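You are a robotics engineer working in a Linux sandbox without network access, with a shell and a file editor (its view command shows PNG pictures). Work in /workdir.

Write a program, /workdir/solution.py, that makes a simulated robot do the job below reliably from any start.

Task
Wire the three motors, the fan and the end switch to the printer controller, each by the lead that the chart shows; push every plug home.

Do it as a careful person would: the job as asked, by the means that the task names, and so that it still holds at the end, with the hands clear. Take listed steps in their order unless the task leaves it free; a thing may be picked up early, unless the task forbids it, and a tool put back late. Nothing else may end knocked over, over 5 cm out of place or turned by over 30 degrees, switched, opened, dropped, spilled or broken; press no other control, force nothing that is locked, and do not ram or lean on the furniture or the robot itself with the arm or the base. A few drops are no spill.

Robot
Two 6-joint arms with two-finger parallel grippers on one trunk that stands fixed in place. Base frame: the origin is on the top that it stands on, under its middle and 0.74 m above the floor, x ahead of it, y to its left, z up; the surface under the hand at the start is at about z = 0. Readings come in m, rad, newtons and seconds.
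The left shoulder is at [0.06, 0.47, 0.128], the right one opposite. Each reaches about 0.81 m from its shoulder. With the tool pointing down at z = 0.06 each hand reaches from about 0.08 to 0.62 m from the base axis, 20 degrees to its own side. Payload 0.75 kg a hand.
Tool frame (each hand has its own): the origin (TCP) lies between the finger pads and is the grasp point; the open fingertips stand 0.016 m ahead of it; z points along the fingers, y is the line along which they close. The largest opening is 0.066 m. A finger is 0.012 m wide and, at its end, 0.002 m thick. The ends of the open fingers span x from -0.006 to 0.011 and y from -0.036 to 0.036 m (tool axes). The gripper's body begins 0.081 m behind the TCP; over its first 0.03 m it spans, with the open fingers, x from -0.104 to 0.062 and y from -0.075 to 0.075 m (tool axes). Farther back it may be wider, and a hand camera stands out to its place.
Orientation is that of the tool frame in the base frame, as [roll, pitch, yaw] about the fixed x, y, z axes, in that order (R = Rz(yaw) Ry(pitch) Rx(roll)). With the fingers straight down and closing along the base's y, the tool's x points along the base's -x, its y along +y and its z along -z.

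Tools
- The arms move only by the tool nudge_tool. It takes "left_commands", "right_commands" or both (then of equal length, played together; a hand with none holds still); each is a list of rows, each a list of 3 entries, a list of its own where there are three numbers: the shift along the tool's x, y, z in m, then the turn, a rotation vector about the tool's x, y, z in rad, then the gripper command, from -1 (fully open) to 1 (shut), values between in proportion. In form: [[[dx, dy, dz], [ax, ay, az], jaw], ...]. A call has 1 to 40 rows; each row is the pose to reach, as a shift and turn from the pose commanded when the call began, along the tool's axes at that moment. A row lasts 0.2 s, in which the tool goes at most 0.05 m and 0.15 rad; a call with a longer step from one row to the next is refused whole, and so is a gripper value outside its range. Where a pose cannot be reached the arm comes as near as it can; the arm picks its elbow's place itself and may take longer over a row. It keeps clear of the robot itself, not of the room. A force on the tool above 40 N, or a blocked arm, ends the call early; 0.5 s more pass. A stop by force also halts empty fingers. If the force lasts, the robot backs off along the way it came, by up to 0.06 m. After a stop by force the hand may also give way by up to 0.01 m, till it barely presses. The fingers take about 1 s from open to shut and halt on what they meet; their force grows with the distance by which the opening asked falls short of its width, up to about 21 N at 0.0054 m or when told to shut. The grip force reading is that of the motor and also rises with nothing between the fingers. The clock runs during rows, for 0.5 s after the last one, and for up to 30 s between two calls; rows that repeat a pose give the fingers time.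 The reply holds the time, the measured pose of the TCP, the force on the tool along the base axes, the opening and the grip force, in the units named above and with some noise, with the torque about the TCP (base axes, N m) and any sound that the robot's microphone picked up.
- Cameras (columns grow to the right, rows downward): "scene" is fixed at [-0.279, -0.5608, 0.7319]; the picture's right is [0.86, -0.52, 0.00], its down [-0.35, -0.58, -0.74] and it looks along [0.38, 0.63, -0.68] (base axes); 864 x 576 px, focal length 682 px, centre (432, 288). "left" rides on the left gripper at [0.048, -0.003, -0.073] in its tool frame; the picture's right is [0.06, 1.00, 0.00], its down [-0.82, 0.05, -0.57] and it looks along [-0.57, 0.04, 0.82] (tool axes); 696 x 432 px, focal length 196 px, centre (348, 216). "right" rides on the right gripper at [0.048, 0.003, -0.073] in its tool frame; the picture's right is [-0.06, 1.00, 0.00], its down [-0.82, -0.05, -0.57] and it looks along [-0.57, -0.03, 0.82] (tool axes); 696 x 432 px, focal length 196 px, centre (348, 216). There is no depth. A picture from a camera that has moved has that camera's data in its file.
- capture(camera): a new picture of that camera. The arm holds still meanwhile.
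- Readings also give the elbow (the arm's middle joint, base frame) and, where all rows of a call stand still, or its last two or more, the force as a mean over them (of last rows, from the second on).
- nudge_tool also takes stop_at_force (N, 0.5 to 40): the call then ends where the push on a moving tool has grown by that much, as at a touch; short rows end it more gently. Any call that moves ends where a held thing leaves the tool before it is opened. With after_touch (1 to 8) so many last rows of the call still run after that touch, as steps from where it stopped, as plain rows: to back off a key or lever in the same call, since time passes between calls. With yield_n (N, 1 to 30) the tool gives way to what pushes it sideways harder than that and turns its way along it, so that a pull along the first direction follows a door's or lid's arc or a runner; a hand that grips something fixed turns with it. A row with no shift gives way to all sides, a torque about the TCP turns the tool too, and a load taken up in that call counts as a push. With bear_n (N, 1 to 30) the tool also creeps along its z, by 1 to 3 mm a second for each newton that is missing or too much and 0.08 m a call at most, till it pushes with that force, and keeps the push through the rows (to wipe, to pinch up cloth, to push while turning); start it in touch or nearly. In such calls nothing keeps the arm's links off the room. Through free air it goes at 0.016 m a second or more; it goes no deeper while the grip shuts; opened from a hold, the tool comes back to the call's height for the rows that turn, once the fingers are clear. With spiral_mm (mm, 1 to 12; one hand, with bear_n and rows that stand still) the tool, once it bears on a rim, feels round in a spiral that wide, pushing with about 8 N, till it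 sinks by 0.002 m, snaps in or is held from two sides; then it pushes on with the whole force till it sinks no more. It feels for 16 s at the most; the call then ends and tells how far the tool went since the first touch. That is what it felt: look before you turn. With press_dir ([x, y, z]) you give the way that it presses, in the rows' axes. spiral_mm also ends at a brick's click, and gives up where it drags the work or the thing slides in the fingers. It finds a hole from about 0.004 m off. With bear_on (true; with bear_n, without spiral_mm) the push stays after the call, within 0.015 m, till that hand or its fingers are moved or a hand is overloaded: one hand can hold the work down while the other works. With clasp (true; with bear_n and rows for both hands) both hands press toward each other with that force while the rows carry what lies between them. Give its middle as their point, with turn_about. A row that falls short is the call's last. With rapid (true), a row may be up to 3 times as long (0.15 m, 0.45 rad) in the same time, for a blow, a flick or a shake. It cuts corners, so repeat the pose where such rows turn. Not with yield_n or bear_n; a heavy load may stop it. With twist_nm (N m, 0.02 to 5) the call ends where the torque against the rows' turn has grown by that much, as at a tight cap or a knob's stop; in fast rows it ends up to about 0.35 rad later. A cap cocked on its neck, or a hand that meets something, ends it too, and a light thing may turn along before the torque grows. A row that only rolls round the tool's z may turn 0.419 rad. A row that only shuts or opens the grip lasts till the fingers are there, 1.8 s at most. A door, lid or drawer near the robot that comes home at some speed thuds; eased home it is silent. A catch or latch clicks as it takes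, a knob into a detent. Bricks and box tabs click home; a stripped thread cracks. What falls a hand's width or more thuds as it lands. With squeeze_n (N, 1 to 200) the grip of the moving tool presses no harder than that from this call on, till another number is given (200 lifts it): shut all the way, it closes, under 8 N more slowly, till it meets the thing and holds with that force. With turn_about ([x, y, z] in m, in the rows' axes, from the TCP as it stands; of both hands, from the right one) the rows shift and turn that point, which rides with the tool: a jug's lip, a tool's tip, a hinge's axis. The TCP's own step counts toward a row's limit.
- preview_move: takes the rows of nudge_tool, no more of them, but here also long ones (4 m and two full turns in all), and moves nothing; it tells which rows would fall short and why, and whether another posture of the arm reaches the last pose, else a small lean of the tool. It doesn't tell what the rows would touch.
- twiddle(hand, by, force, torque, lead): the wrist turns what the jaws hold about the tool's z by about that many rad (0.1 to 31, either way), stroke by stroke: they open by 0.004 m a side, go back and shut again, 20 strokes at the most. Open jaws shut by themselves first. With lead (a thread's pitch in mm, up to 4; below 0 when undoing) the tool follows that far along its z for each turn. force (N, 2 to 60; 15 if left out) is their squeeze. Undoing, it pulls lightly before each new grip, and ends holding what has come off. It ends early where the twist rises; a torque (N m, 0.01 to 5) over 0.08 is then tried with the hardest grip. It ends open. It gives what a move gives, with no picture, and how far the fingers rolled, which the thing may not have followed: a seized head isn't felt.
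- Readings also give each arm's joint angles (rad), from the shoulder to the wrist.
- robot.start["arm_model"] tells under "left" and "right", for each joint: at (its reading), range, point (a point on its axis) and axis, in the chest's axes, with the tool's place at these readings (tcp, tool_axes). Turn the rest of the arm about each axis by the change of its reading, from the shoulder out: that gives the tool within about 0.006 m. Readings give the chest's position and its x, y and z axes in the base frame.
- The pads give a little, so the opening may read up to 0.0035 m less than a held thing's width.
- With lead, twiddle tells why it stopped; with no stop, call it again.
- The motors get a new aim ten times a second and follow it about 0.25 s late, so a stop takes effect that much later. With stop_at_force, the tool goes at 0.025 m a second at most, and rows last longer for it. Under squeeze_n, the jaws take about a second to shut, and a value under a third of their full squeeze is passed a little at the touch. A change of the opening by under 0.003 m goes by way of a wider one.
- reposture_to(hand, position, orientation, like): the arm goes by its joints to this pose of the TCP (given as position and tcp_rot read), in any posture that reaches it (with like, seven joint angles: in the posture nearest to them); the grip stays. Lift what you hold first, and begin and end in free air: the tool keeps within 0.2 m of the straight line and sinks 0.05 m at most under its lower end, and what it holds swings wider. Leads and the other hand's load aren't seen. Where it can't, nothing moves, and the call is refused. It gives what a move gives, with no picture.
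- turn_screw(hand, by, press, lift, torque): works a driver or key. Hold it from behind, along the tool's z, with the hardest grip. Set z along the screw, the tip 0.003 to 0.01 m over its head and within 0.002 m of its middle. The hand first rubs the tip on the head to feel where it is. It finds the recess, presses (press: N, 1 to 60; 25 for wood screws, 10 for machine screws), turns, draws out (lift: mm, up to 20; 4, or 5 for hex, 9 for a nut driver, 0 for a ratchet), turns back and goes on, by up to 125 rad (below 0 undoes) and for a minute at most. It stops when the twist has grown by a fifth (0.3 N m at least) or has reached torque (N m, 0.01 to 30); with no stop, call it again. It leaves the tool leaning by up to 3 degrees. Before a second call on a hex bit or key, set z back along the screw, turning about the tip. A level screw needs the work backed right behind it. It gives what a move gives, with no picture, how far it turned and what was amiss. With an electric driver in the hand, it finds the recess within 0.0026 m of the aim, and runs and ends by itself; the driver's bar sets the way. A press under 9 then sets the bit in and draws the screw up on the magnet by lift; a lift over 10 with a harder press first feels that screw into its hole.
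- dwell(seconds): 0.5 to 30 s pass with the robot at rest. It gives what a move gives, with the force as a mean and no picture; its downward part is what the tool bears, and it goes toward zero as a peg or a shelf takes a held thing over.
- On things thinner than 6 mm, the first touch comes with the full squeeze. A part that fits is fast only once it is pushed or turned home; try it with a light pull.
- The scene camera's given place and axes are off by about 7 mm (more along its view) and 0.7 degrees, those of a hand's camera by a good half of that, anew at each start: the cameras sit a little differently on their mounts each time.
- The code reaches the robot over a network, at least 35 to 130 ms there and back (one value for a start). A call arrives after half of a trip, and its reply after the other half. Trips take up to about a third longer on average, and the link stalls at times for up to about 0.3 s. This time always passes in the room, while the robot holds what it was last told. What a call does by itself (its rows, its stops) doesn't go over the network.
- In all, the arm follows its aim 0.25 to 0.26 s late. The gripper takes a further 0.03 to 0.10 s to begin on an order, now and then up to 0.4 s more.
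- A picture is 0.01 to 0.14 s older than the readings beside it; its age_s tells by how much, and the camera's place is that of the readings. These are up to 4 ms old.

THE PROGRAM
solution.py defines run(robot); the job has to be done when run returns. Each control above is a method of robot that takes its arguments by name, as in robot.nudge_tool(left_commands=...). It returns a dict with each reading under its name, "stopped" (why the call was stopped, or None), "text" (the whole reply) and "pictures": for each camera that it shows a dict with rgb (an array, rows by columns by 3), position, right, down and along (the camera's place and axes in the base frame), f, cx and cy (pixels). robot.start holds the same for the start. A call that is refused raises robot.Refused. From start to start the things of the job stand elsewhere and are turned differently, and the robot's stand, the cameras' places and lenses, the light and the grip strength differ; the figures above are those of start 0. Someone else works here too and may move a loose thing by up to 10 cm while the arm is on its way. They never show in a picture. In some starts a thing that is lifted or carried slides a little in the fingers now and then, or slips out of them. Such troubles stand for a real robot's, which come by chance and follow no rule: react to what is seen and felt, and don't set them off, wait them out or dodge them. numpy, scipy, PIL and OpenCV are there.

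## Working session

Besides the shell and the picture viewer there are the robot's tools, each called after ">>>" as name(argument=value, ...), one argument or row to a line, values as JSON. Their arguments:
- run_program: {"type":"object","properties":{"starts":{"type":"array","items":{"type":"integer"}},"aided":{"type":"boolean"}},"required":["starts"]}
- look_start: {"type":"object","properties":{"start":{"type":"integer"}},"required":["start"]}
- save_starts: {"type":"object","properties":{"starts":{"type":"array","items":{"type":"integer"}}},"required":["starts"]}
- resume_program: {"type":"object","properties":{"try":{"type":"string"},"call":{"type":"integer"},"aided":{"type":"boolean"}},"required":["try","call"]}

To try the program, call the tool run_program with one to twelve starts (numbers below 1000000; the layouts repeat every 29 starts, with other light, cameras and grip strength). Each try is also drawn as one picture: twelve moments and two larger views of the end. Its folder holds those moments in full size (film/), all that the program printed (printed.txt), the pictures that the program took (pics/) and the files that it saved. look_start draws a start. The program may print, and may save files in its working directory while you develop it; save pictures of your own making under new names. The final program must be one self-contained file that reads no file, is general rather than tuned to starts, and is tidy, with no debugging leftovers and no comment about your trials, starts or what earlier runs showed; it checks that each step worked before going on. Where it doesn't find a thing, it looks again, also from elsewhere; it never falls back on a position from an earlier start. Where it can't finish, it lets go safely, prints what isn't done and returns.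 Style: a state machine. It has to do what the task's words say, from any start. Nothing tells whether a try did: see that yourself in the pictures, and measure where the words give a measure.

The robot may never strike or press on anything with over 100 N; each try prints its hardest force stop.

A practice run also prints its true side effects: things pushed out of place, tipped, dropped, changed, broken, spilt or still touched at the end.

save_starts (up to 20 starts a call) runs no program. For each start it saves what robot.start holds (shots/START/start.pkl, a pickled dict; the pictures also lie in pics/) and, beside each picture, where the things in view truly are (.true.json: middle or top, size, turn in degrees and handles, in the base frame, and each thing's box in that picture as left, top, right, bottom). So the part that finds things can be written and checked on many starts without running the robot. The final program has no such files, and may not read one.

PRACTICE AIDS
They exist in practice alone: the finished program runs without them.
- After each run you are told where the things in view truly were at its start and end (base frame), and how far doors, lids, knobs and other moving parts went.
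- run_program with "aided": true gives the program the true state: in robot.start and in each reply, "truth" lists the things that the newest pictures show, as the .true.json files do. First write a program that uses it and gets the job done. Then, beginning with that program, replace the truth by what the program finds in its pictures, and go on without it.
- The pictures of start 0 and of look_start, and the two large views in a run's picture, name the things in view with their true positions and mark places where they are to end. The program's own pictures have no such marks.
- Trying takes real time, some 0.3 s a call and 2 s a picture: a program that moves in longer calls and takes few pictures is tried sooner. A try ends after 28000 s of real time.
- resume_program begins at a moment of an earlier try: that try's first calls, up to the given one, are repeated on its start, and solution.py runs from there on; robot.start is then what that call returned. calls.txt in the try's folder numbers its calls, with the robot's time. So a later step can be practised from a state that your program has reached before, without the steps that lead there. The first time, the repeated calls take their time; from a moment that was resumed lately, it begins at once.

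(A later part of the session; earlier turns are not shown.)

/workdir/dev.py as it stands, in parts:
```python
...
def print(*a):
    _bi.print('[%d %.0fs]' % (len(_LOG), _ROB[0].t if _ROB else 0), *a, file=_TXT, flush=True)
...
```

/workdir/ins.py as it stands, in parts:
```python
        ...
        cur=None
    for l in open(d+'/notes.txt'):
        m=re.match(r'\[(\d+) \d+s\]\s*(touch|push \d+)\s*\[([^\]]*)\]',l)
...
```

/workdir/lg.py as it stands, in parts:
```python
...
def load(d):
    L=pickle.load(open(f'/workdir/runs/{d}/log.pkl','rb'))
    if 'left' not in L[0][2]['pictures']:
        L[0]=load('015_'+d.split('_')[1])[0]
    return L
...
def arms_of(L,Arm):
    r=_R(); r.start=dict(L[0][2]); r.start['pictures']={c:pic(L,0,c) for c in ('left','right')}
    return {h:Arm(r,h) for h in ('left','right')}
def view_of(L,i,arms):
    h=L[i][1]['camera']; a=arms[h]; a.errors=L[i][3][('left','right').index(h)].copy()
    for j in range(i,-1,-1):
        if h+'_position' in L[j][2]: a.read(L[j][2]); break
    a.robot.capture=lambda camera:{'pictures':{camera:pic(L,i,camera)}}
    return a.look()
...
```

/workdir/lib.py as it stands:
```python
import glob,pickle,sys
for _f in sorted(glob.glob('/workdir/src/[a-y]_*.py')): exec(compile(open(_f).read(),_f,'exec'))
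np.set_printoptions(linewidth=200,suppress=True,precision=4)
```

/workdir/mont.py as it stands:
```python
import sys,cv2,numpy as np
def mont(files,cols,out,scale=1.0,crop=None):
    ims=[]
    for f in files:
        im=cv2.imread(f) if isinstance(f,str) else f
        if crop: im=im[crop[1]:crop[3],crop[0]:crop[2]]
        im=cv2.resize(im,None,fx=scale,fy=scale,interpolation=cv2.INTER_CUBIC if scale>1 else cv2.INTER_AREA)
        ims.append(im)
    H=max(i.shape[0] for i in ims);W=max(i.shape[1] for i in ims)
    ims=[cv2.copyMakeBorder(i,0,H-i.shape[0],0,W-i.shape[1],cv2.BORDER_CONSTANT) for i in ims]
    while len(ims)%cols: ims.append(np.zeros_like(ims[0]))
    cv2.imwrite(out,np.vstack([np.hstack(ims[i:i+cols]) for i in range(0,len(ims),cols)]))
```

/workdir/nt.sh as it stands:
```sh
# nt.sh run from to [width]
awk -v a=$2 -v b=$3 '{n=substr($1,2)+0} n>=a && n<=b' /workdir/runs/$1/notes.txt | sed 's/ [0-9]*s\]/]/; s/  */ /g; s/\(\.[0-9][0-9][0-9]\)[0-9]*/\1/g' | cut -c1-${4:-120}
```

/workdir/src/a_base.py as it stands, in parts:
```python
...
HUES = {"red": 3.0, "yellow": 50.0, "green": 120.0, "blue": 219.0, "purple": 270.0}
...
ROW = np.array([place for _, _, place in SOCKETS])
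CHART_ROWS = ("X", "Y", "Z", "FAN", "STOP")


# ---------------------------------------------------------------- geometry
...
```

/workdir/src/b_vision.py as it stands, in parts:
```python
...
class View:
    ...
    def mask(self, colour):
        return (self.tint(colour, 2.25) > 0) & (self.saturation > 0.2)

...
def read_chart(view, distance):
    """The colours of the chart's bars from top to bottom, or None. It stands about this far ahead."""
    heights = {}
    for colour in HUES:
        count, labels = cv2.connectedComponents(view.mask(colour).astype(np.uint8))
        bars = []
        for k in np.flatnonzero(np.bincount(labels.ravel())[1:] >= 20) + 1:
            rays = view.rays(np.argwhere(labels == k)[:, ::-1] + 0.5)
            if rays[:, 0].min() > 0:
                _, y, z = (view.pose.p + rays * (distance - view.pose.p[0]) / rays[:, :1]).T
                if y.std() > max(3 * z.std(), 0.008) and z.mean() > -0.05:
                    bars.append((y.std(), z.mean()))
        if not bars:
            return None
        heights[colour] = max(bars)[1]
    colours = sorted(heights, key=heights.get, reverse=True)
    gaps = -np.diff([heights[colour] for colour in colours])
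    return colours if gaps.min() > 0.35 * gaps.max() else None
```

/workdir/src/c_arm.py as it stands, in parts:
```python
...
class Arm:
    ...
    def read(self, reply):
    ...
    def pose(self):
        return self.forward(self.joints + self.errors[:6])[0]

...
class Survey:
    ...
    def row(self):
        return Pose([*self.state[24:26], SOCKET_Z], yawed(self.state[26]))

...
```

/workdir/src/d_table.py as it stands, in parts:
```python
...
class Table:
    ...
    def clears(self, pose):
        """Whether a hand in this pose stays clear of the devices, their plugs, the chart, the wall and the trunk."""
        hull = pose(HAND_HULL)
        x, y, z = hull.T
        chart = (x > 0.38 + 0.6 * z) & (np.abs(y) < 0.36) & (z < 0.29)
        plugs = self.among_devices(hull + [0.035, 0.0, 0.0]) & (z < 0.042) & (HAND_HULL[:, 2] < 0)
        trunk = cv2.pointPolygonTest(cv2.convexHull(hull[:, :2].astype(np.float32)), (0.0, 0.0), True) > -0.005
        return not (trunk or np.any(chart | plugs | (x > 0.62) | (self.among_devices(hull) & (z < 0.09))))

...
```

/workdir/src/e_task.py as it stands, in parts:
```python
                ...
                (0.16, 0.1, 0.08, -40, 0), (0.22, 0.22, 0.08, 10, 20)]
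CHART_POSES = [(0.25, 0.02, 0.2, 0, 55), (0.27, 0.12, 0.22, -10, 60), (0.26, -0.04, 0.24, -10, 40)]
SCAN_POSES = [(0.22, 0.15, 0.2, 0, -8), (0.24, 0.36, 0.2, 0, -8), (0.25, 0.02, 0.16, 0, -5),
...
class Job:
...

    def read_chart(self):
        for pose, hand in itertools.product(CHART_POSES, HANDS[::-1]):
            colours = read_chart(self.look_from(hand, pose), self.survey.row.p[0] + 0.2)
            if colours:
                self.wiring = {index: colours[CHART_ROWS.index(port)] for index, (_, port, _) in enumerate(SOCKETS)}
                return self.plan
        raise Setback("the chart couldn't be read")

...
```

View /workdir/runs/019_start18/film.png

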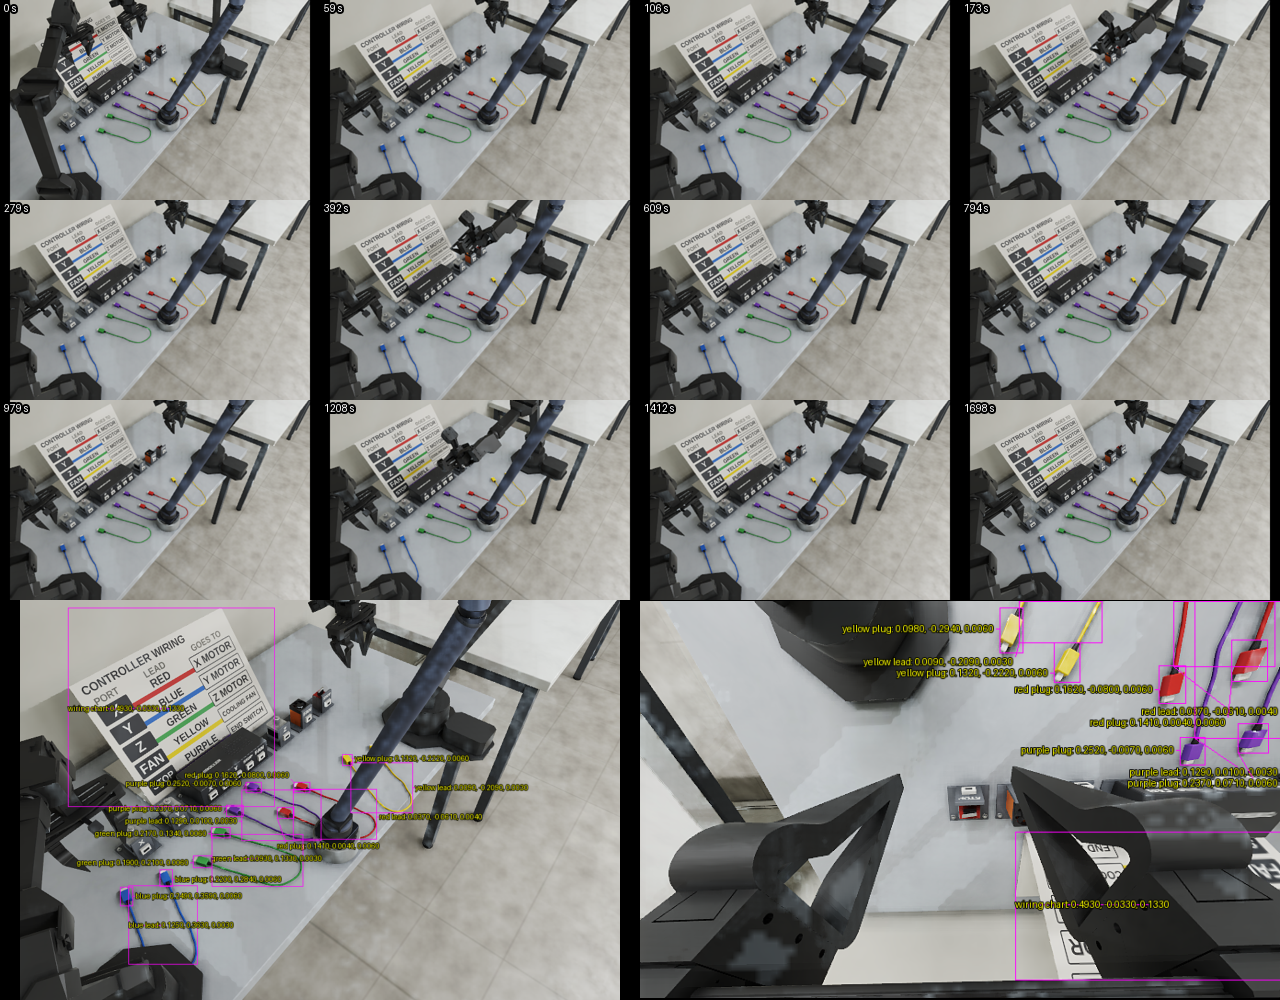

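```bash
cd /workdir && cat lg.py pv.py; python - <<'E'
import pickle
L=pickle.load(open('runs/019_start18/log.pkl','rb'))
print([ (i,list(l[2]['pictures'])) for i,l in enumerate(L[:70]) if l[0]=='capture'])
E
```

```text
import pickle,cv2,numpy as np
def load(d):
    L=pickle.load(open(f'/workdir/runs/{d}/log.pkl','rb'))
    if 'left' not in L[0][2]['pictures']:
        L[0]=load('015_'+d.split('_')[1])[0]
    return L
def pic(L,i,cam=None):
    P=L[i][2]['pictures']; cam=cam or list(P)[0]
    p=dict(P[cam]); p['rgb']=cv2.imdecode(np.frombuffer(p['rgb'],np.uint8),1); return p
class _R: pass
def arms_of(L,Arm):
    r=_R(); r.start=dict(L[0][2]); r.start['pictures']={c:pic(L,0,c) for c in ('left','right')}
    return {h:Arm(r,h) for h in ('left','right')}
def view_of(L,i,arms):
    h=L[i][1]['camera']; a=arms[h]; a.errors=L[i][3][('left','right').index(h)].copy()
    for j in range(i,-1,-1):
        if h+'_position' in L[j][2]: a.read(L[j][2]); break
    a.robot.capture=lambda camera:{'pictures':{camera:pic(L,i,camera)}}
    return a.look()
def show(v,S=1): return cv2.resize((v.rgb[...,::-1]*200).clip(0,255).astype(np.uint8),None,fx=S,fy=S,interpolation=cv2.INTER_CUBIC)
def wire(im,v,pose,half,S=1,col=(0,255,0),mid=(0,0,0)):
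    import itertools
    C=np.array(list(itertools.product((-1,1),repeat=3)))*half+mid; P=(v.project(pose(C))*S*16-8).astype(int)
    for a in range(8):
        for b in (1,2,4):
            if not a&b: cv2.line(im,tuple(map(int,P[a])),tuple(map(int,P[a|b])),col,1,cv2.LINE_AA,4)
# usage: pv.py run:i run:j ... : montage of the last captures before these log indices (c suffix: centre crop)
import sys
from lib import *
from lg import *
import mont
ims=[];cache={}
for a in sys.argv[1:]:
    if ':' in a: d,a=a.split(':')
    if d not in cache: L=load(d); cache={d:(L,arms_of(L,Arm))}
    L,arms=cache[d]
    i=max(k for k,l in enumerate(L) if l[0]=='capture' and k<int(a.rstrip('c'))); im=show(view_of(L,i,arms))[::-1,::-1]
    im=cv2.resize(im[172:,208:488],(336,312),interpolation=cv2.INTER_CUBIC) if a[-1]=='c' else cv2.resize(im[120:,12:684],(672,312))
    cv2.putText(im,f'{d[4:]} {i} {L[i][1]["camera"][0]}',(5,15),0,.5,(0,255,255),1); ims.append(im)
rows=[[]]
for im in ims:
    if sum(i.shape[1] for i in rows[-1])+im.shape[1]>1344: rows.append([])
    rows[-1].append(im)
mont.mont([np.hstack(r) for r in rows],1,'v/a.png')
[(5, ['left']), (8, ['left']), (11, ['left']), (14, ['left']), (17, ['left']), (22, ['right']), (25, ['right']), (28, ['right']), (31, ['right']), (34, ['right']), (37, ['right']), (42, ['left']), (47, ['right']), (52, ['left']), (57, ['right']), (62, ['left'])]
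```

```bash
cd /workdir && cat lib.py; python pv.py 019_start18:38 43 48 53 58 63 && cat > ch.py <<'E'
import sys
from lib import *
from lg import *
L=load('019_start18'); arms=arms_of(L,Arm)
for i in (37,42,47,52,57,62):
    view=view_of(L,i,arms); distance=0.488
    out={}
    for colour in HUES:
        count, labels = cv2.connectedComponents(view.mask(colour).astype(np.uint8))
        bars = []
        for k in np.flatnonzero(np.bincount(labels.ravel())[1:] >= 20) + 1:
            rays = view.rays(np.argwhere(labels == k)[:, ::-1] + 0.5)
            if rays[:, 0].min() > 0:
                _, y, z = (view.pose.p + rays * (distance - view.pose.p[0]) / rays[:, :1]).T
                if y.std() > max(3 * z.std(), 0.008) and z.mean() > -0.05:
                    bars.append((round(y.std(),3), round(z.mean(),3),round(y.mean(),3)))
        out[colour]=sorted(bars)[::-1][:3]
    print(i,out)
E
python ch.py
```

```text
import glob,pickle,sys
for _f in sorted(glob.glob('/workdir/src/[a-y]_*.py')): exec(compile(open(_f).read(),_f,'exec'))
np.set_printoptions(linewidth=200,suppress=True,precision=4)
37 {'red': [(np.float64(0.047), np.float64(0.184), np.float64(-0.008))], 'yellow': [(np.float64(0.063), np.float64(0.038), np.float64(0.001))], 'green': [(np.float64(0.057), np.float64(0.094), np.float64(0.0))], 'blue': [(np.float64(0.052), np.float64(0.142), np.float64(-0.003))], 'purple': []}
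42 {'red': [(np.float64(0.05), np.float64(0.186), np.float64(-0.005))], 'yellow': [(np.float64(0.063), np.float64(0.037), np.float64(-0.007)), (np.float64(0.024), np.float64(0.564), np.float64(-0.243))], 'green': [(np.float64(0.057), np.float64(0.095), np.float64(-0.005))], 'blue': [(np.float64(0.052), np.float64(0.143), np.float64(-0.001))], 'purple': []}
47 {'red': [(np.float64(0.05), np.float64(0.185), np.float64(-0.011))], 'yellow': [(np.float64(0.064), np.float64(0.033), np.float64(0.02))], 'green': [(np.float64(0.057), np.float64(0.092), np.float64(0.007))], 'blue': [(np.float64(0.054), np.float64(0.142), np.float64(-0.002))], 'purple': []}
52 {'red': [(np.float64(0.034), np.float64(0.186), np.float64(0.03))], 'yellow': [(np.float64(0.063), np.float64(0.031), np.float64(-0.029))], 'green': [(np.float64(0.057), np.float64(0.092), np.float64(-0.018))], 'blue': [(np.float64(0.053), np.float64(0.142), np.float64(-0.005))], 'purple': []}
57 {'red': [(np.float64(0.036), np.float64(0.187), np.float64(0.021))], 'yellow': [(np.float64(0.063), np.float64(0.022), np.float64(-0.013))], 'green': [(np.float64(0.057), np.float64(0.086), np.float64(-0.01))], 'blue': [(np.float64(0.037), np.float64(0.14), np.float64(0.024))], 'purple': []}
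62 {'red': [(np.float64(0.039), np.float64(0.188), np.float64(-0.021))], 'yellow': [(np.float64(0.063), np.float64(0.021), np.float64(0.006))], 'green': [(np.float64(0.056), np.float64(0.086), np.float64(0.006))], 'blue': [(np.float64(0.037), np.float64(0.141), np.float64(-0.027))], 'purple': []}
```

View /workdir/v/a.png

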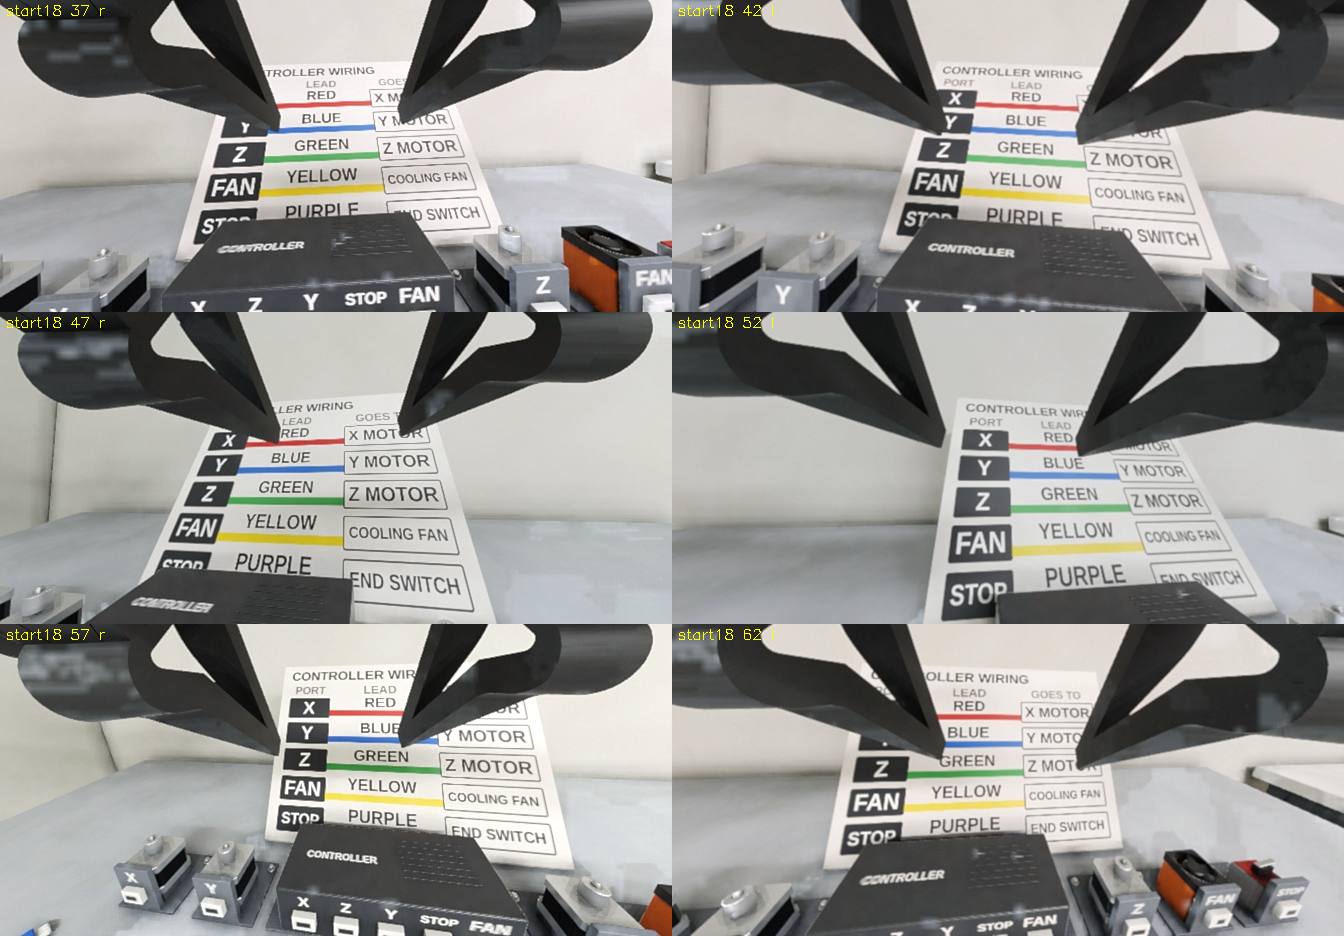

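```bash
cd /workdir && python - <<'E'
p='src/b_vision.py'; s=open(p).read()
a=s.index("def read_chart(")
s=s[:a]+'''def read_chart(view, foot):
    """The colours of the chart's bars from top to bottom, or None. It leans back from about x = foot.

    If the controller hides the lowest bar, that one has the colour that is left."""
    normal, heights = np.array([1.0, 0.0, -CHART_LEAN]), {}
    for colour in HUES:
        labels = cv2.connectedComponents(view.mask(colour).astype(np.uint8))[1]
        bars = []
        for k in np.flatnonzero(np.bincount(labels.ravel())[1:] >= 20) + 1:
            rays = view.rays(np.argwhere(labels == k)[:, ::-1] + 0.5)
            if (rays @ normal).min() > 0:
                _, y, z = (view.pose.p + rays * (foot - view.pose.p @ normal) / (rays @ normal)[:, None]).T
                if y.std() > max(3 * z.std(), 0.008) and 0 < z.mean() < 0.25:
                    bars.append((y.std(), z.mean()))
        if bars:
            heights[colour] = max(bars)[1]
    colours = sorted(HUES, key=lambda colour: -heights.get(colour, 0.0))
    gaps = -np.diff(sorted(heights.values(), reverse=True))
    if len(heights) == len(HUES) or len(heights) == len(HUES) - 1 and min(heights.values()) > 1.4 * gaps.mean():
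        return colours if gaps.min() > 0.65 * gaps.max() else None
    return None
'''
open(p,'w').write(s)
p='src/a_base.py'; s=open(p).read()
s=s.replace('''CHART_ROWS = ("X", "Y", "Z", "FAN", "STOP")
''','''CHART_ROWS = ("X", "Y", "Z", "FAN", "STOP")
CHART_LEAN = 0.6
''')
open(p,'w').write(s)
p='src/d_table.py'; s=open(p).read()
s=s.replace("0.38 + 0.6 * z","0.38 + CHART_LEAN * z")
open(p,'w').write(s)
p='src/e_task.py'; s=open(p).read()
s=s.replace("self.survey.row.p[0] + 0.2)","self.survey.row.p[0] + 0.115)")
s=s.replace("CHART_POSES = [(0.25, 0.02, 0.2, 0, 55), (0.27, 0.12, 0.22, -10, 60), (0.26, -0.04, 0.24, -10, 40)]","CHART_POSES = [(0.36, 0.02, 0.33, 0, 25), (0.25, 0.02, 0.2, 0, 55), (0.27, 0.12, 0.22, -10, 60),\n               (0.26, -0.04, 0.24, -10, 40)]")
open(p,'w').write(s)
E
cat > ch.py <<'E'
import sys,re
from lib import *
from lg import *
src=open('src/b_vision.py').read(); exec(src[src.index('def read_chart('):].replace("    colours = sorted","    print({k[0]:round(float(v),3) for k,v in heights.items()},end=' ')\n    colours = sorted"))
for d in sorted(glob.glob('runs/019_*')):
    L=load(d[5:]); arms=arms_of(L,Arm)
    T=open(d+'/notes.txt').read(); a=int(re.search(r'\[(\d+) \S+ == read_chart',T)[1]); m=re.search(r'\[(\d+) \S+ == plan',T); b=int(m[1]) if m else 63
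    for i in range(a,b):
        if L[i][0]=='capture': print(d[9:],i,end=' '); r=read_chart(view_of(L,i,arms),0.403); print(r and ''.join(c[0] for c in r))
E
python ch.py; sh fs.sh 019_start16 40 960 120 | grep -v "held \[\|width\|spot \|near" | head -120
```

```text
start10 37 {'r': 0.185, 'y': 0.069, 'g': 0.107, 'b': 0.146, 'p': 0.032} rbgyp
start13 37 {'r': 0.185, 'y': 0.069, 'g': 0.108, 'b': 0.146, 'p': 0.034} rbgyp
start14 37 {'r': 0.184, 'y': 0.063, 'g': 0.103, 'b': 0.143, 'p': 0.023} rbgyp
start15 37 {'r': 0.185, 'y': 0.071, 'g': 0.109, 'b': 0.147, 'p': 0.035} rbgyp
start16 37 {'r': 0.185, 'y': 0.069, 'g': 0.107, 'b': 0.146, 'p': 0.035} rbgyp
start17 37 {'y': 0.066, 'g': 0.106, 'b': 0.145, 'p': 0.027} None
start17 42 {'r': 0.185, 'y': 0.066, 'g': 0.106, 'b': 0.145, 'p': 0.027} rbgyp
start18 37 {'r': 0.183, 'y': 0.061, 'g': 0.102, 'b': 0.142} rbgyp
start18 42 {'r': 0.184, 'y': 0.061, 'g': 0.102, 'b': 0.143} rbgyp
start18 47 {'r': 0.183, 'y': 0.06, 'g': 0.101, 'b': 0.142} rbgyp
start18 52 {'r': 0.184, 'y': 0.061, 'g': 0.101, 'b': 0.142} rbgyp
start18 57 {'r': 0.182, 'y': 0.059, 'g': 0.1, 'b': 0.14} rbgyp
start18 62 {'r': 0.182, 'y': 0.06, 'g': 0.1, 'b': 0.141} rbgyp
start2 37 {'r': 0.184, 'y': 0.071, 'g': 0.109, 'b': 0.146, 'p': 0.034} rbgyp
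[46] {0: 'red', 1: 'blue', 2: 'red', 3: 'green', 4: 'blue', 5: 'purple', 6: 'yellow', 7: 'green', 8: 'yellow', 9: 'purpl
[46] plugs green [<green 0.247 0.241 z5.8 yaw7 s0.82>, <green 0.257 0.161 z6.2 yaw8 s0.84>] ['bo bo no ', 'bo bo no ']
[58] lay at [0.2 0.037 0.006] -25.0 
[69] plugs green [<green 0.247 0.242 z5.7 yaw8 s0.84>, <green 0.199 0.039 z6.1 yaw-28 s0.90>] ['bo bo no ', 'bo bo no ']
[74] plugs red [<red 0.133 -0.089 z5.8 yaw20 s0.76>, <red 0.161 -0.163 z6.2 yaw20 s0.85>] ['bo^ bo noX ', 'bo bo no ']
[91] == insert  0 left
[96] lay at [0.172 0.258 0.006] 0.0 
[107] plugs red [<red 0.168 0.258 z8.4 yaw36 s0.87 R80>, <red 0.185 -0.107 z6.9 yaw-55 s0.61>] ['bo bo no ', 'bo^ boX no
[124] == insert  0 left
[143] plugs red [<red 0.183 -0.101 z7.7 yaw-56 s0.76>] ['bo^ boX no ']
[157] == insert  2 left
[182] plugs purple [<purple 0.159 0.017 z5.6 yaw30 s0.86>, <purple 0.199 -0.051 z5.9 yaw26 s0.89>] ['bo bo noX ', 'bo bo
[196] == insert  9 right
[216] plugs purple [<purple 0.175 0.032 z7.5 yaw93 s0.55 R86>] ['bo^ boX noX ']
[235] == insert  5 right
[263] plugs yellow [<yellow 0.116 -0.119 z6.6 yaw-111 s0.84>, <yellow 0.173 -0.137 z6.0 yaw-130 s0.79>] ['bo bo no ', 'b
[281] == insert  8 right
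[308] plugs yellow [<yellow 0.130 0.077 z9.1 yaw142 s0.67 R86>] ['bo^ boX noX ']
[322] lay at [0.132 0.032 0.006] 0.0 AWRY
[342] plugs yellow [<yellow 0.137 0.047 z5.6 yaw15 s0.59>] ['bo^ bo noX ']
[349] rolled 37.383 15
[359] == insert  6 right
[364] lay at [ 0.164 -0.061 0.006] 0.0 
[375] plugs yellow [<yellow 0.190 -0.056 z9.5 yaw18 s0.77 R65>] ['bo bo noX ']
[386] lay at [ 0.148 -0.006 0.006] 10.0 AWRY
[405] plugs yellow [<yellow 0.137 -0.010 z6.1 yaw-36 s0.56 R-22>] ['bo^ bo no ']
[422] lay at [0.252 0.01 0.006] 0.0 AWRY
[438] plugs yellow [<yellow 0.208 0.011 z8.0 yaw-44 s0.57 R-85>] ['boX^ boX noX ']
[438] == tug  6 left
[451] Setback: the fingers didn't close on the cable
[472] plugs yellow [<yellow 0.207 0.015 z5.6 yaw-38 s0.48>] ['boX^ boX noX ']
[472] == tug  6 right
[494] plugs yellow [<yellow 0.212 0.029 z9.0 yaw41 s0.47 R23>] ['bo^ boX noX ']
[525] plugs yellow [<yellow 0.208 0.010 z5.3 yaw-43 s0.52>] ['boX^ boX noX ']
[530] plugs yellow [<yellow 0.223 -0.004 z4.4 yaw-43 s0.57>] ['bo^ boX noX ']
[530] == tug  6 left
[533] Setback: the yellow lead can't be taken anywhere
[540] plugs green [<green 0.246 0.241 z5.9 yaw12 s0.73>, <green 0.184 0.015 z5.9 yaw-53 s0.66>] ['bo boX no ', 'bo^ bo n
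[566] == insert  3 left
[585] plugs green [<green 0.193 -0.004 z9.7 yaw-25 s0.61 R52>] ['bo^ boX noX ']
[604] == insert  7 right
[632] plugs blue [<blue 0.232 0.369 z6.1 yaw-12 s0.87>, <blue 0.215 0.290 z6.0 yaw-11 s0.84>] ['bo bo no ', 'bo bo noX '
[646] == insert  4 left
[665] plugs blue [<blue 0.219 0.309 z5.8 yaw64 s0.83>] ['bo bo no ']
[679] == insert  1 left
[717] plugs yellow [<yellow 0.211 0.025 z6.2 yaw7 s0.50>] ['bo^ boX noX ']
[725] Setback: the fingers didn't close on the plug alone
[744] plugs yellow [<yellow 0.211 0.024 z6.6 yaw8 s0.50>] ['bo^ boX noX ']
[744] == tug  6 right
[744] Setback: the yellow lead can't be taken anywhere
[767] plugs yellow [<yellow 0.211 0.024 z6.2 yaw8 s0.53>] ['bo^ boX noX ']
[772] rolled 19.983 15
[782] == insert  6 right
[802] << nudge_tool ['stopped in row 5 (right hand): the arm was blocked; the commanded pose is now the measured one']
[803] << nudge_tool ['stopped in row 4 (right hand): the arm was blocked; the commanded pose is now the measured one']
[809] lay at [ 0.18 -0.06 0.006] 0.0 
[820] plugs yellow [<yellow 0.186 -0.064 z6.6 yaw-21 s0.61>] ['bo bo noX ']
[825] rolled 40.0 0
[826] Setback: the right hand can't get to [ 0.185 -0.078 0.024]
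[833] plugs yellow [<yellow 0.186 -0.062 z7.0 yaw-9 s0.67>] ['bo bo noX ']
[844] lay at [ 0.156 -0.029 0.006] 25.0 
[855] plugs yellow [<yellow 0.169 -0.055 z9.5 yaw-18 s0.86 R65>] ['bo bo no ']
[866] lay at [ 0.244 -0.082 0.006] 50.000 AWRY
[877] plugs yellow [<yellow 0.239 -0.063 z7.4 yaw55 s0.81 R8>] ['bo bo noX ']
[882] rolled -40.0 15
[886] Setback: the fingers didn't close on the plug alone
[893] plugs yellow [<yellow 0.251 -0.062 z6.2 yaw43 s0.82>] ['bo bo noX ']
[907] lay at [ 0.156 -0.066 0.006] -59.999 
[919] plugs yellow [<yellow 0.181 -0.064 z6.9 yaw-19 s0.85>] ['bo bo noX ']
[935] plugs yellow [<yellow 0.181 -0.064 z8.1 yaw-20 s0.87 R-7>] ['bo bo noX ']
[935] == tug  6 right
[946] lay at [ 0.14 -0.082 0.006] 130.0 
[948] << nudge_tool ['heard: pop, pop']
```

View /workdir/runs/019_start16/film.png

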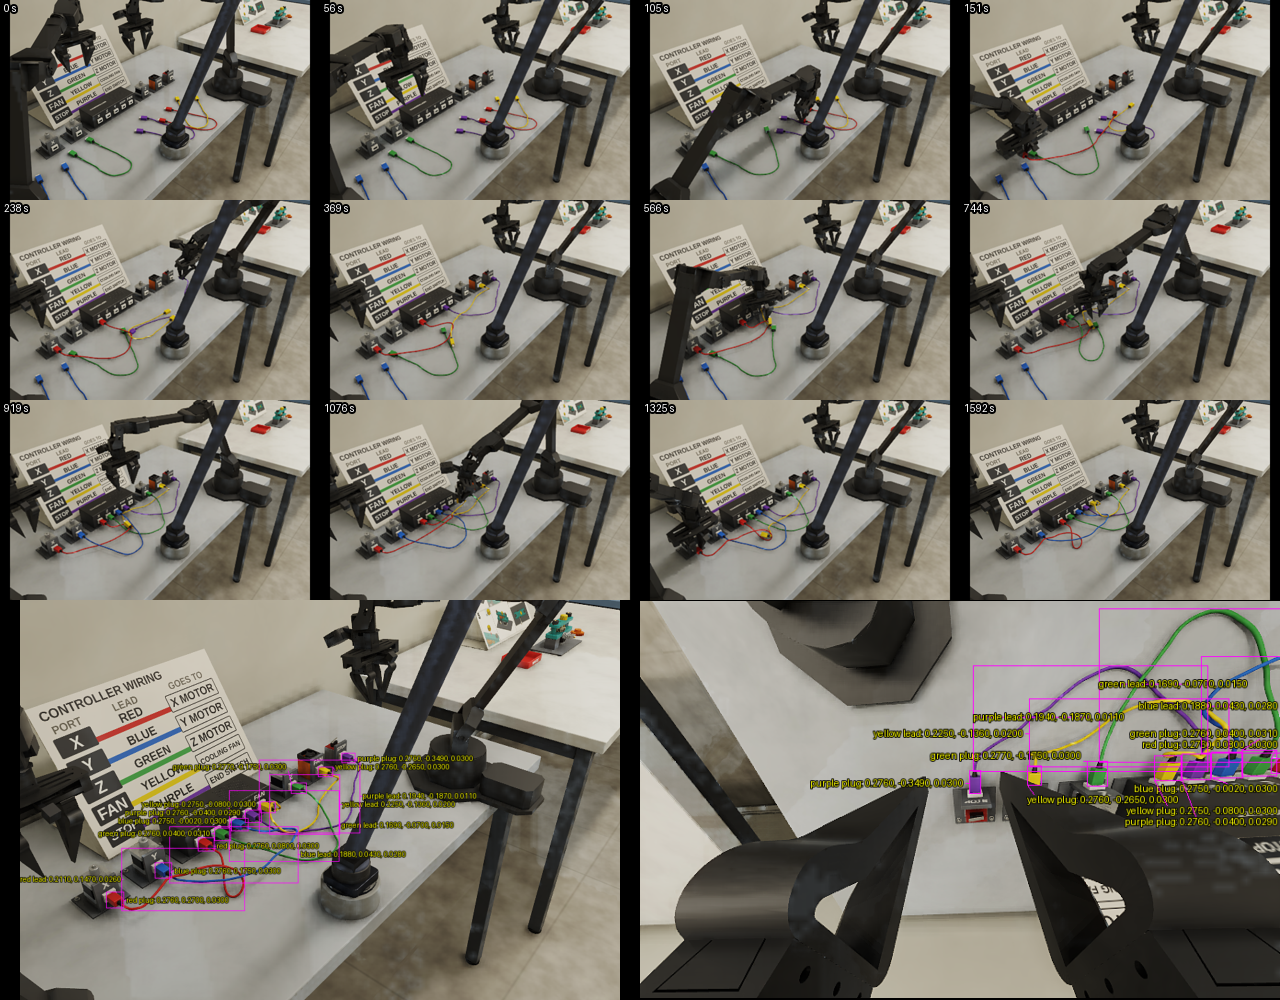

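```bash
cd /workdir && cat tr.py; python tr.py 019_start16 yellow 40 440 | head -30; python pv.py 019_start16:74 107 143 182 216 263 308 342
```

```text
# tr.py run colour from to : truth of plugs over time
import sys
from lg import *
L=load(sys.argv[1]); last=None
for i in range(int(sys.argv[3]),min(len(L),int(sys.argv[4]))):
    T=L[i][2].get('truth')
    if T:
        t=[(x['centre'],x['yaw']+90,x['tilt'],x['foot_top_z']) for x in T if x['name']==sys.argv[2]+' plug']
        if t!=last: print(i,L[i][0],t)
        last=t
40 capture [([0.179, -0.249, 0.006], -39.0, 90, [0.0, 0.012]), ([0.118, -0.307, 0.006], -37.0, 90, [0.0, 0.012])]
89 nudge_tool [([0.17, -0.197, 0.006], -89.0, 90, [0.0, 0.012]), ([0.108, -0.252, 0.006], -85.0, 90, [0.0, 0.012])]
91 nudge_tool [([0.17, -0.197, 0.006], -88.0, 90, [0.0, 0.012]), ([0.109, -0.248, 0.006], -85.0, 90, [0.0, 0.012])]
92 nudge_tool [([0.17, -0.196, 0.006], -88.0, 90, [0.0, 0.012]), ([0.109, -0.245, 0.006], -84.0, 90, [0.0, 0.012])]
97 nudge_tool [([0.17, -0.196, 0.006], -88.0, 90, [0.0, 0.012]), ([0.109, -0.243, 0.006], -84.0, 90, [0.0, 0.012])]
101 nudge_tool [([0.171, -0.196, 0.006], -88.0, 90, [0.0, 0.012]), ([0.109, -0.243, 0.006], -84.0, 90, [0.0, 0.012])]
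120 nudge_tool [([0.171, -0.196, 0.006], -89.0, 90, [0.0, 0.012]), ([0.109, -0.243, 0.006], -84.0, 90, [0.0, 0.012])]
122 nudge_tool [([0.171, -0.196, 0.006], -89.0, 90, [0.0, 0.012]), ([0.109, -0.239, 0.006], -84.0, 90, [0.0, 0.012])]
124 nudge_tool [([0.171, -0.196, 0.006], -88.0, 90, [0.0, 0.012]), ([0.109, -0.239, 0.006], -84.0, 90, [0.0, 0.012])]
125 nudge_tool [([0.171, -0.195, 0.006], -88.0, 90, [0.0, 0.012]), ([0.109, -0.239, 0.006], -84.0, 90, [0.0, 0.012])]
133 nudge_tool [([0.171, -0.195, 0.006], -88.0, 90, [0.0, 0.012]), ([0.109, -0.238, 0.006], -84.0, 90, [0.0, 0.012])]
135 nudge_tool [([0.171, -0.195, 0.006], -87.0, 90, [0.0, 0.012]), ([0.109, -0.237, 0.006], -84.0, 90, [0.0, 0.012])]
150 nudge_tool [([0.171, -0.194, 0.006], -87.0, 90, [0.0, 0.012]), ([0.109, -0.237, 0.006], -84.0, 90, [0.0, 0.012])]
153 nudge_tool [([0.172, -0.184, 0.006], 270.0, 88, [0.0, 0.013]), ([0.11, -0.223, 0.006], -84.0, 90, [0.0, 0.012])]
155 nudge_tool [([0.174, -0.108, 0.007], -89.0, 85, [-0.001, 0.015]), ([0.109, -0.121, 0.006], -88.0, 88, [0.0, 0.013])]
157 nudge_tool [([0.174, -0.108, 0.007], -89.0, 85, [-0.001, 0.015]), ([0.109, -0.116, 0.006], -89.0, 88, [0.0, 0.013])]
158 nudge_tool [([0.173, -0.107, 0.007], -90.0, 85, [-0.001, 0.015]), ([0.109, -0.111, 0.006], 269.0, 89, [0.0, 0.013])]
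160 nudge_tool [([0.173, -0.107, 0.007], -90.0, 85, [-0.001, 0.015]), ([0.109, -0.105, 0.006], 267.0, 89, [0.0, 0.013])]
161 nudge_tool [([0.173, -0.108, 0.007], -90.0, 85, [-0.001, 0.015]), ([0.109, -0.103, 0.006], 266.0, 89, [0.0, 0.013])]
162 nudge_tool [([0.173, -0.108, 0.007], -90.0, 85, [-0.001, 0.015]), ([0.109, -0.103, 0.006], 266.0, 89, [0.0, 0.012])]
163 nudge_tool [([0.173, -0.108, 0.007], -90.0, 85, [-0.001, 0.015]), ([0.109, -0.102, 0.006], 266.0, 89, [0.0, 0.012])]
164 nudge_tool [([0.173, -0.107, 0.007], -90.0, 85, [-0.001, 0.015]), ([0.109, -0.102, 0.006], 266.0, 89, [0.0, 0.012])]
165 nudge_tool [([0.173, -0.108, 0.007], -90.0, 85, [-0.001, 0.015]), ([0.109, -0.102, 0.006], 266.0, 89, [0.0, 0.013])]
166 nudge_tool [([0.173, -0.108, 0.007], -90.0, 85, [-0.001, 0.015]), ([0.109, -0.102, 0.006], 266.0, 89, [0.0, 0.012])]
167 nudge_tool [([0.173, -0.107, 0.007], -90.0, 85, [-0.001, 0.015]), ([0.109, -0.101, 0.006], 266.0, 89, [0.0, 0.013])]
168 nudge_tool [([0.173, -0.107, 0.007], -90.0, 85, [-0.001, 0.015]), ([0.109, -0.101, 0.006], 266.0, 89, [0.0, 0.012])]
169 nudge_tool [([0.173, -0.107, 0.007], -90.0, 85, [-0.001, 0.015]), ([0.109, -0.1, 0.006], 266.0, 89, [0.0, 0.012])]
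189 nudge_tool [([0.173, -0.107, 0.007], -89.0, 85, [-0.001, 0.015]), ([0.109, -0.1, 0.006], 266.0, 89, [0.0, 0.012])]
192 nudge_tool [([0.162, -0.107, 0.041], -87.0, 67, [0.026, 0.056]), ([0.112, -0.1, 0.022], -88.0, 73, [0.009, 0.035])]
193 preview_move [([0.162, -0.107, 0.04], -87.0, 67, [0.025, 0.056]), ([0.112, -0.1, 0.022], -88.0, 73, [0.009, 0.035])]
```

View /workdir/v/a.png

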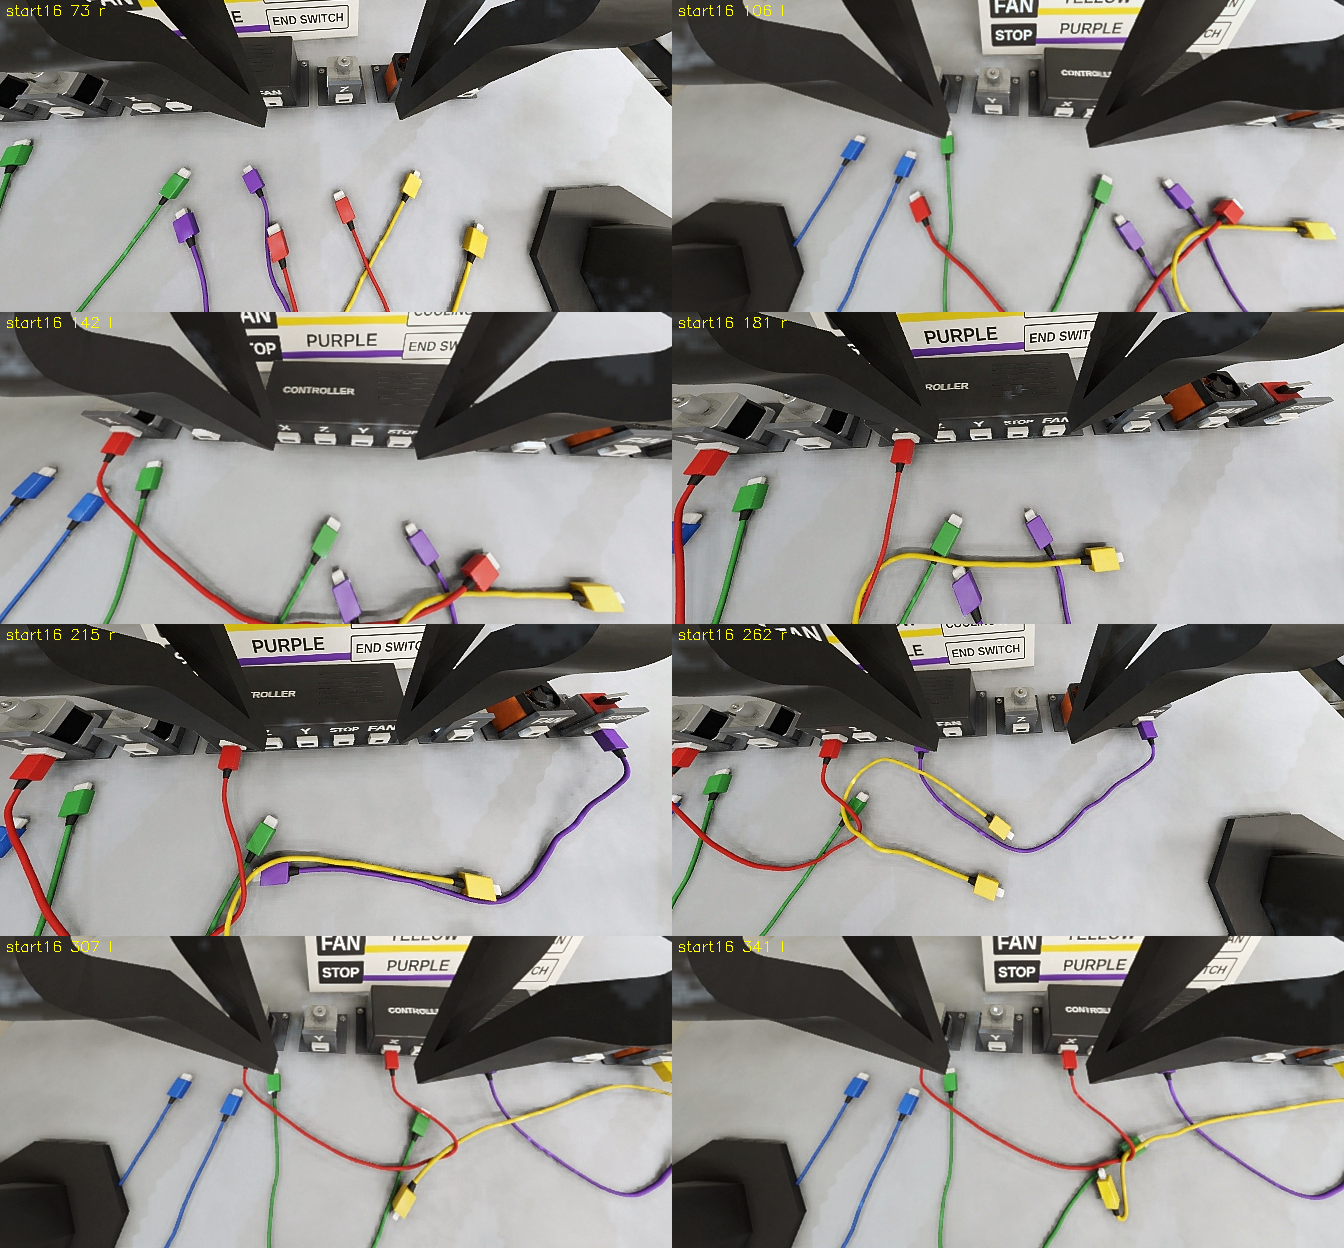

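```bash
cd /workdir && sh nt.sh 019_start14 285 470 110 | grep -v "tip \[\| aim\|push [0-9] \|as was asked\|== choose\|== recover\|seated fit" | head -60; python pv.py 019_start14:320 333c 348c 395 407c 422c 437c 452c 470
```

```text
[285] << nudge_tool ['heard: snap']
[285] push 16 [7.134 0.092 0.759] [-14.4 0.4 -7.4]
[286] push 16 [7.931 0.207 0.757] [-17.4 -4.5 -1.4]
[286] == release ['yellow'] 6 right
[293] plugs yellow [<yellow 0.236 -0.236 z5.9 yaw-4 s0.85>] ['bo bo no ']
[293] == pick ['yellow'] 8 right
[296] near <yellow 0.236 -0.235 z6.3 yaw-3 s0.83> bo bo no 
[297] spot body facing -3 right
[300] at [-0.357 0.201 -0.523] [1. 2.3 3.3]
[301] width 0.014 [-0.8 1.3 5.9]
[302] held [ 3.051 -0.666 13.791] [ 0.328 0.55 -2.527] 0.999 -0.289
[304] == carry ['yellow'] 8 right
[306] carried [0.1 0.5 4.1] 0.014
[307] == insert ['yellow'] 8 right
[310] held [ 3.003 -0.628 13.791] [ 0.091 -0.729 0.307] 0.999 -0.289
[310] socket [0.196 0.169 0.196] 0.970
[314] touch [ 0.268 1.25 -0.145] [-6.6 -5.8 1.5]
[317] push 10 [ 2.905 0.14 -0.288] [-13.4 -4.5 1.2]
[318] push 13 [ 5.281 -0.025 -0.163] [-7.4 5.4 -3.5]
[319] << nudge_tool ['heard: snap']
[319] push 16 [ 7.426 -0.291 -0.014] [-14.1 -1.1 -5.3]
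[320] push 16 [ 7.517 -0.251 -0.116] [-22. -2.4 0.9]
[320] == release ['yellow'] 8 right
[327] plugs green [<green 0.172 0.185 z5.8 yaw41 s0.81>, <green 0.256 -0.063 z6.5 yaw-18 s0.84>] ['bo bo no ',
[327] == tug ['green'] 7 right
[334] at [-0.83 0.593 -0.316] [0.1 2.3 3.5]
[335] width 0.0 [0.2 3.2 5.9]
[335] Setback: the fingers didn't close on the cable
[342] plugs green [<green 0.172 0.185 z5.8 yaw43 s0.80>, <green 0.255 -0.063 z6.5 yaw-19 s0.87>] ['bo bo no ',
[342] == tug ['green'] 7 right
[349] at [-0.554 -0.614 -0.306] [0.7 2. 2.3]
[350] width 0.0 [0.5 3.4 7.1]
[350] Setback: the fingers didn't close on the cable
[357] plugs green [<green 0.172 0.185 z5.7 yaw43 s0.80>, <green 0.255 -0.063 z6.2 yaw-18 s0.87>] ['bo bo no ',
[357] == pick ['green'] 3 right
[362] near <green 0.174 0.185 z6.1 yaw44 s0.82> bo bo no 
[363] spot body facing 44 left
[366] at [-1.092 -0.033 0.11 ] [-0.3 0. 3.4]
[367] width 0.014 [ 0.5 -0.5 5.1]
[368] held [ 3.726 -0.976 12.533] [-0.867 2.14 44.256] 0.999 -0.281
[370] == carry ['green'] 3 left
[372] carried [ 0. -0.6 2.8] 0.014
[373] == insert ['green'] 3 left
[376] held [ 3.855 -1.057 12.522] [-0.189 0.74 0.547] 0.997 -0.280
[376] socket [0.051 0.095 0.103] 0.893
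[386] touch [ 0.502 -1.417 0.484] [-2.8 7.4 -0.2]
[389] push 10 [ 3.635 -0.09 -0.791] [-8.2 -6.8 -3.9]
[390] push 13 [ 5.129 0.22 -0.976] [ -8.5 -10.2 -6.7]
[391] << nudge_tool ['heard: snap']
[391] push 16 [ 8.159 0.195 -0.854] [-18.4 6.5 2.3]
[392] push 16 [ 8.144 0.127 -0.938] [-20.8 10.4 2.8]
[392] == release ['green'] 3 left
[399] plugs green [<green 0.253 -0.075 z8.3 yaw-26 s0.58 R-19>] ['boX^ boX noX ']
[399] == tug ['green'] 7 left
[408] at [-0.747 0.913 0.07 ] [-1.1 -2.1 6.1]
[409] width 0.0 [-0.7 -1.4 5.2]
[409] Setback: the fingers didn't close on the cable
[416] plugs green [<green 0.253 -0.066 z6.7 yaw-28 s0.87>] ['boX boX noX ']
[416] == tug ['green'] 7 right
[423] at [ 0.162 -0.155 -0.596] [-0.2 1.4 3.5]
```

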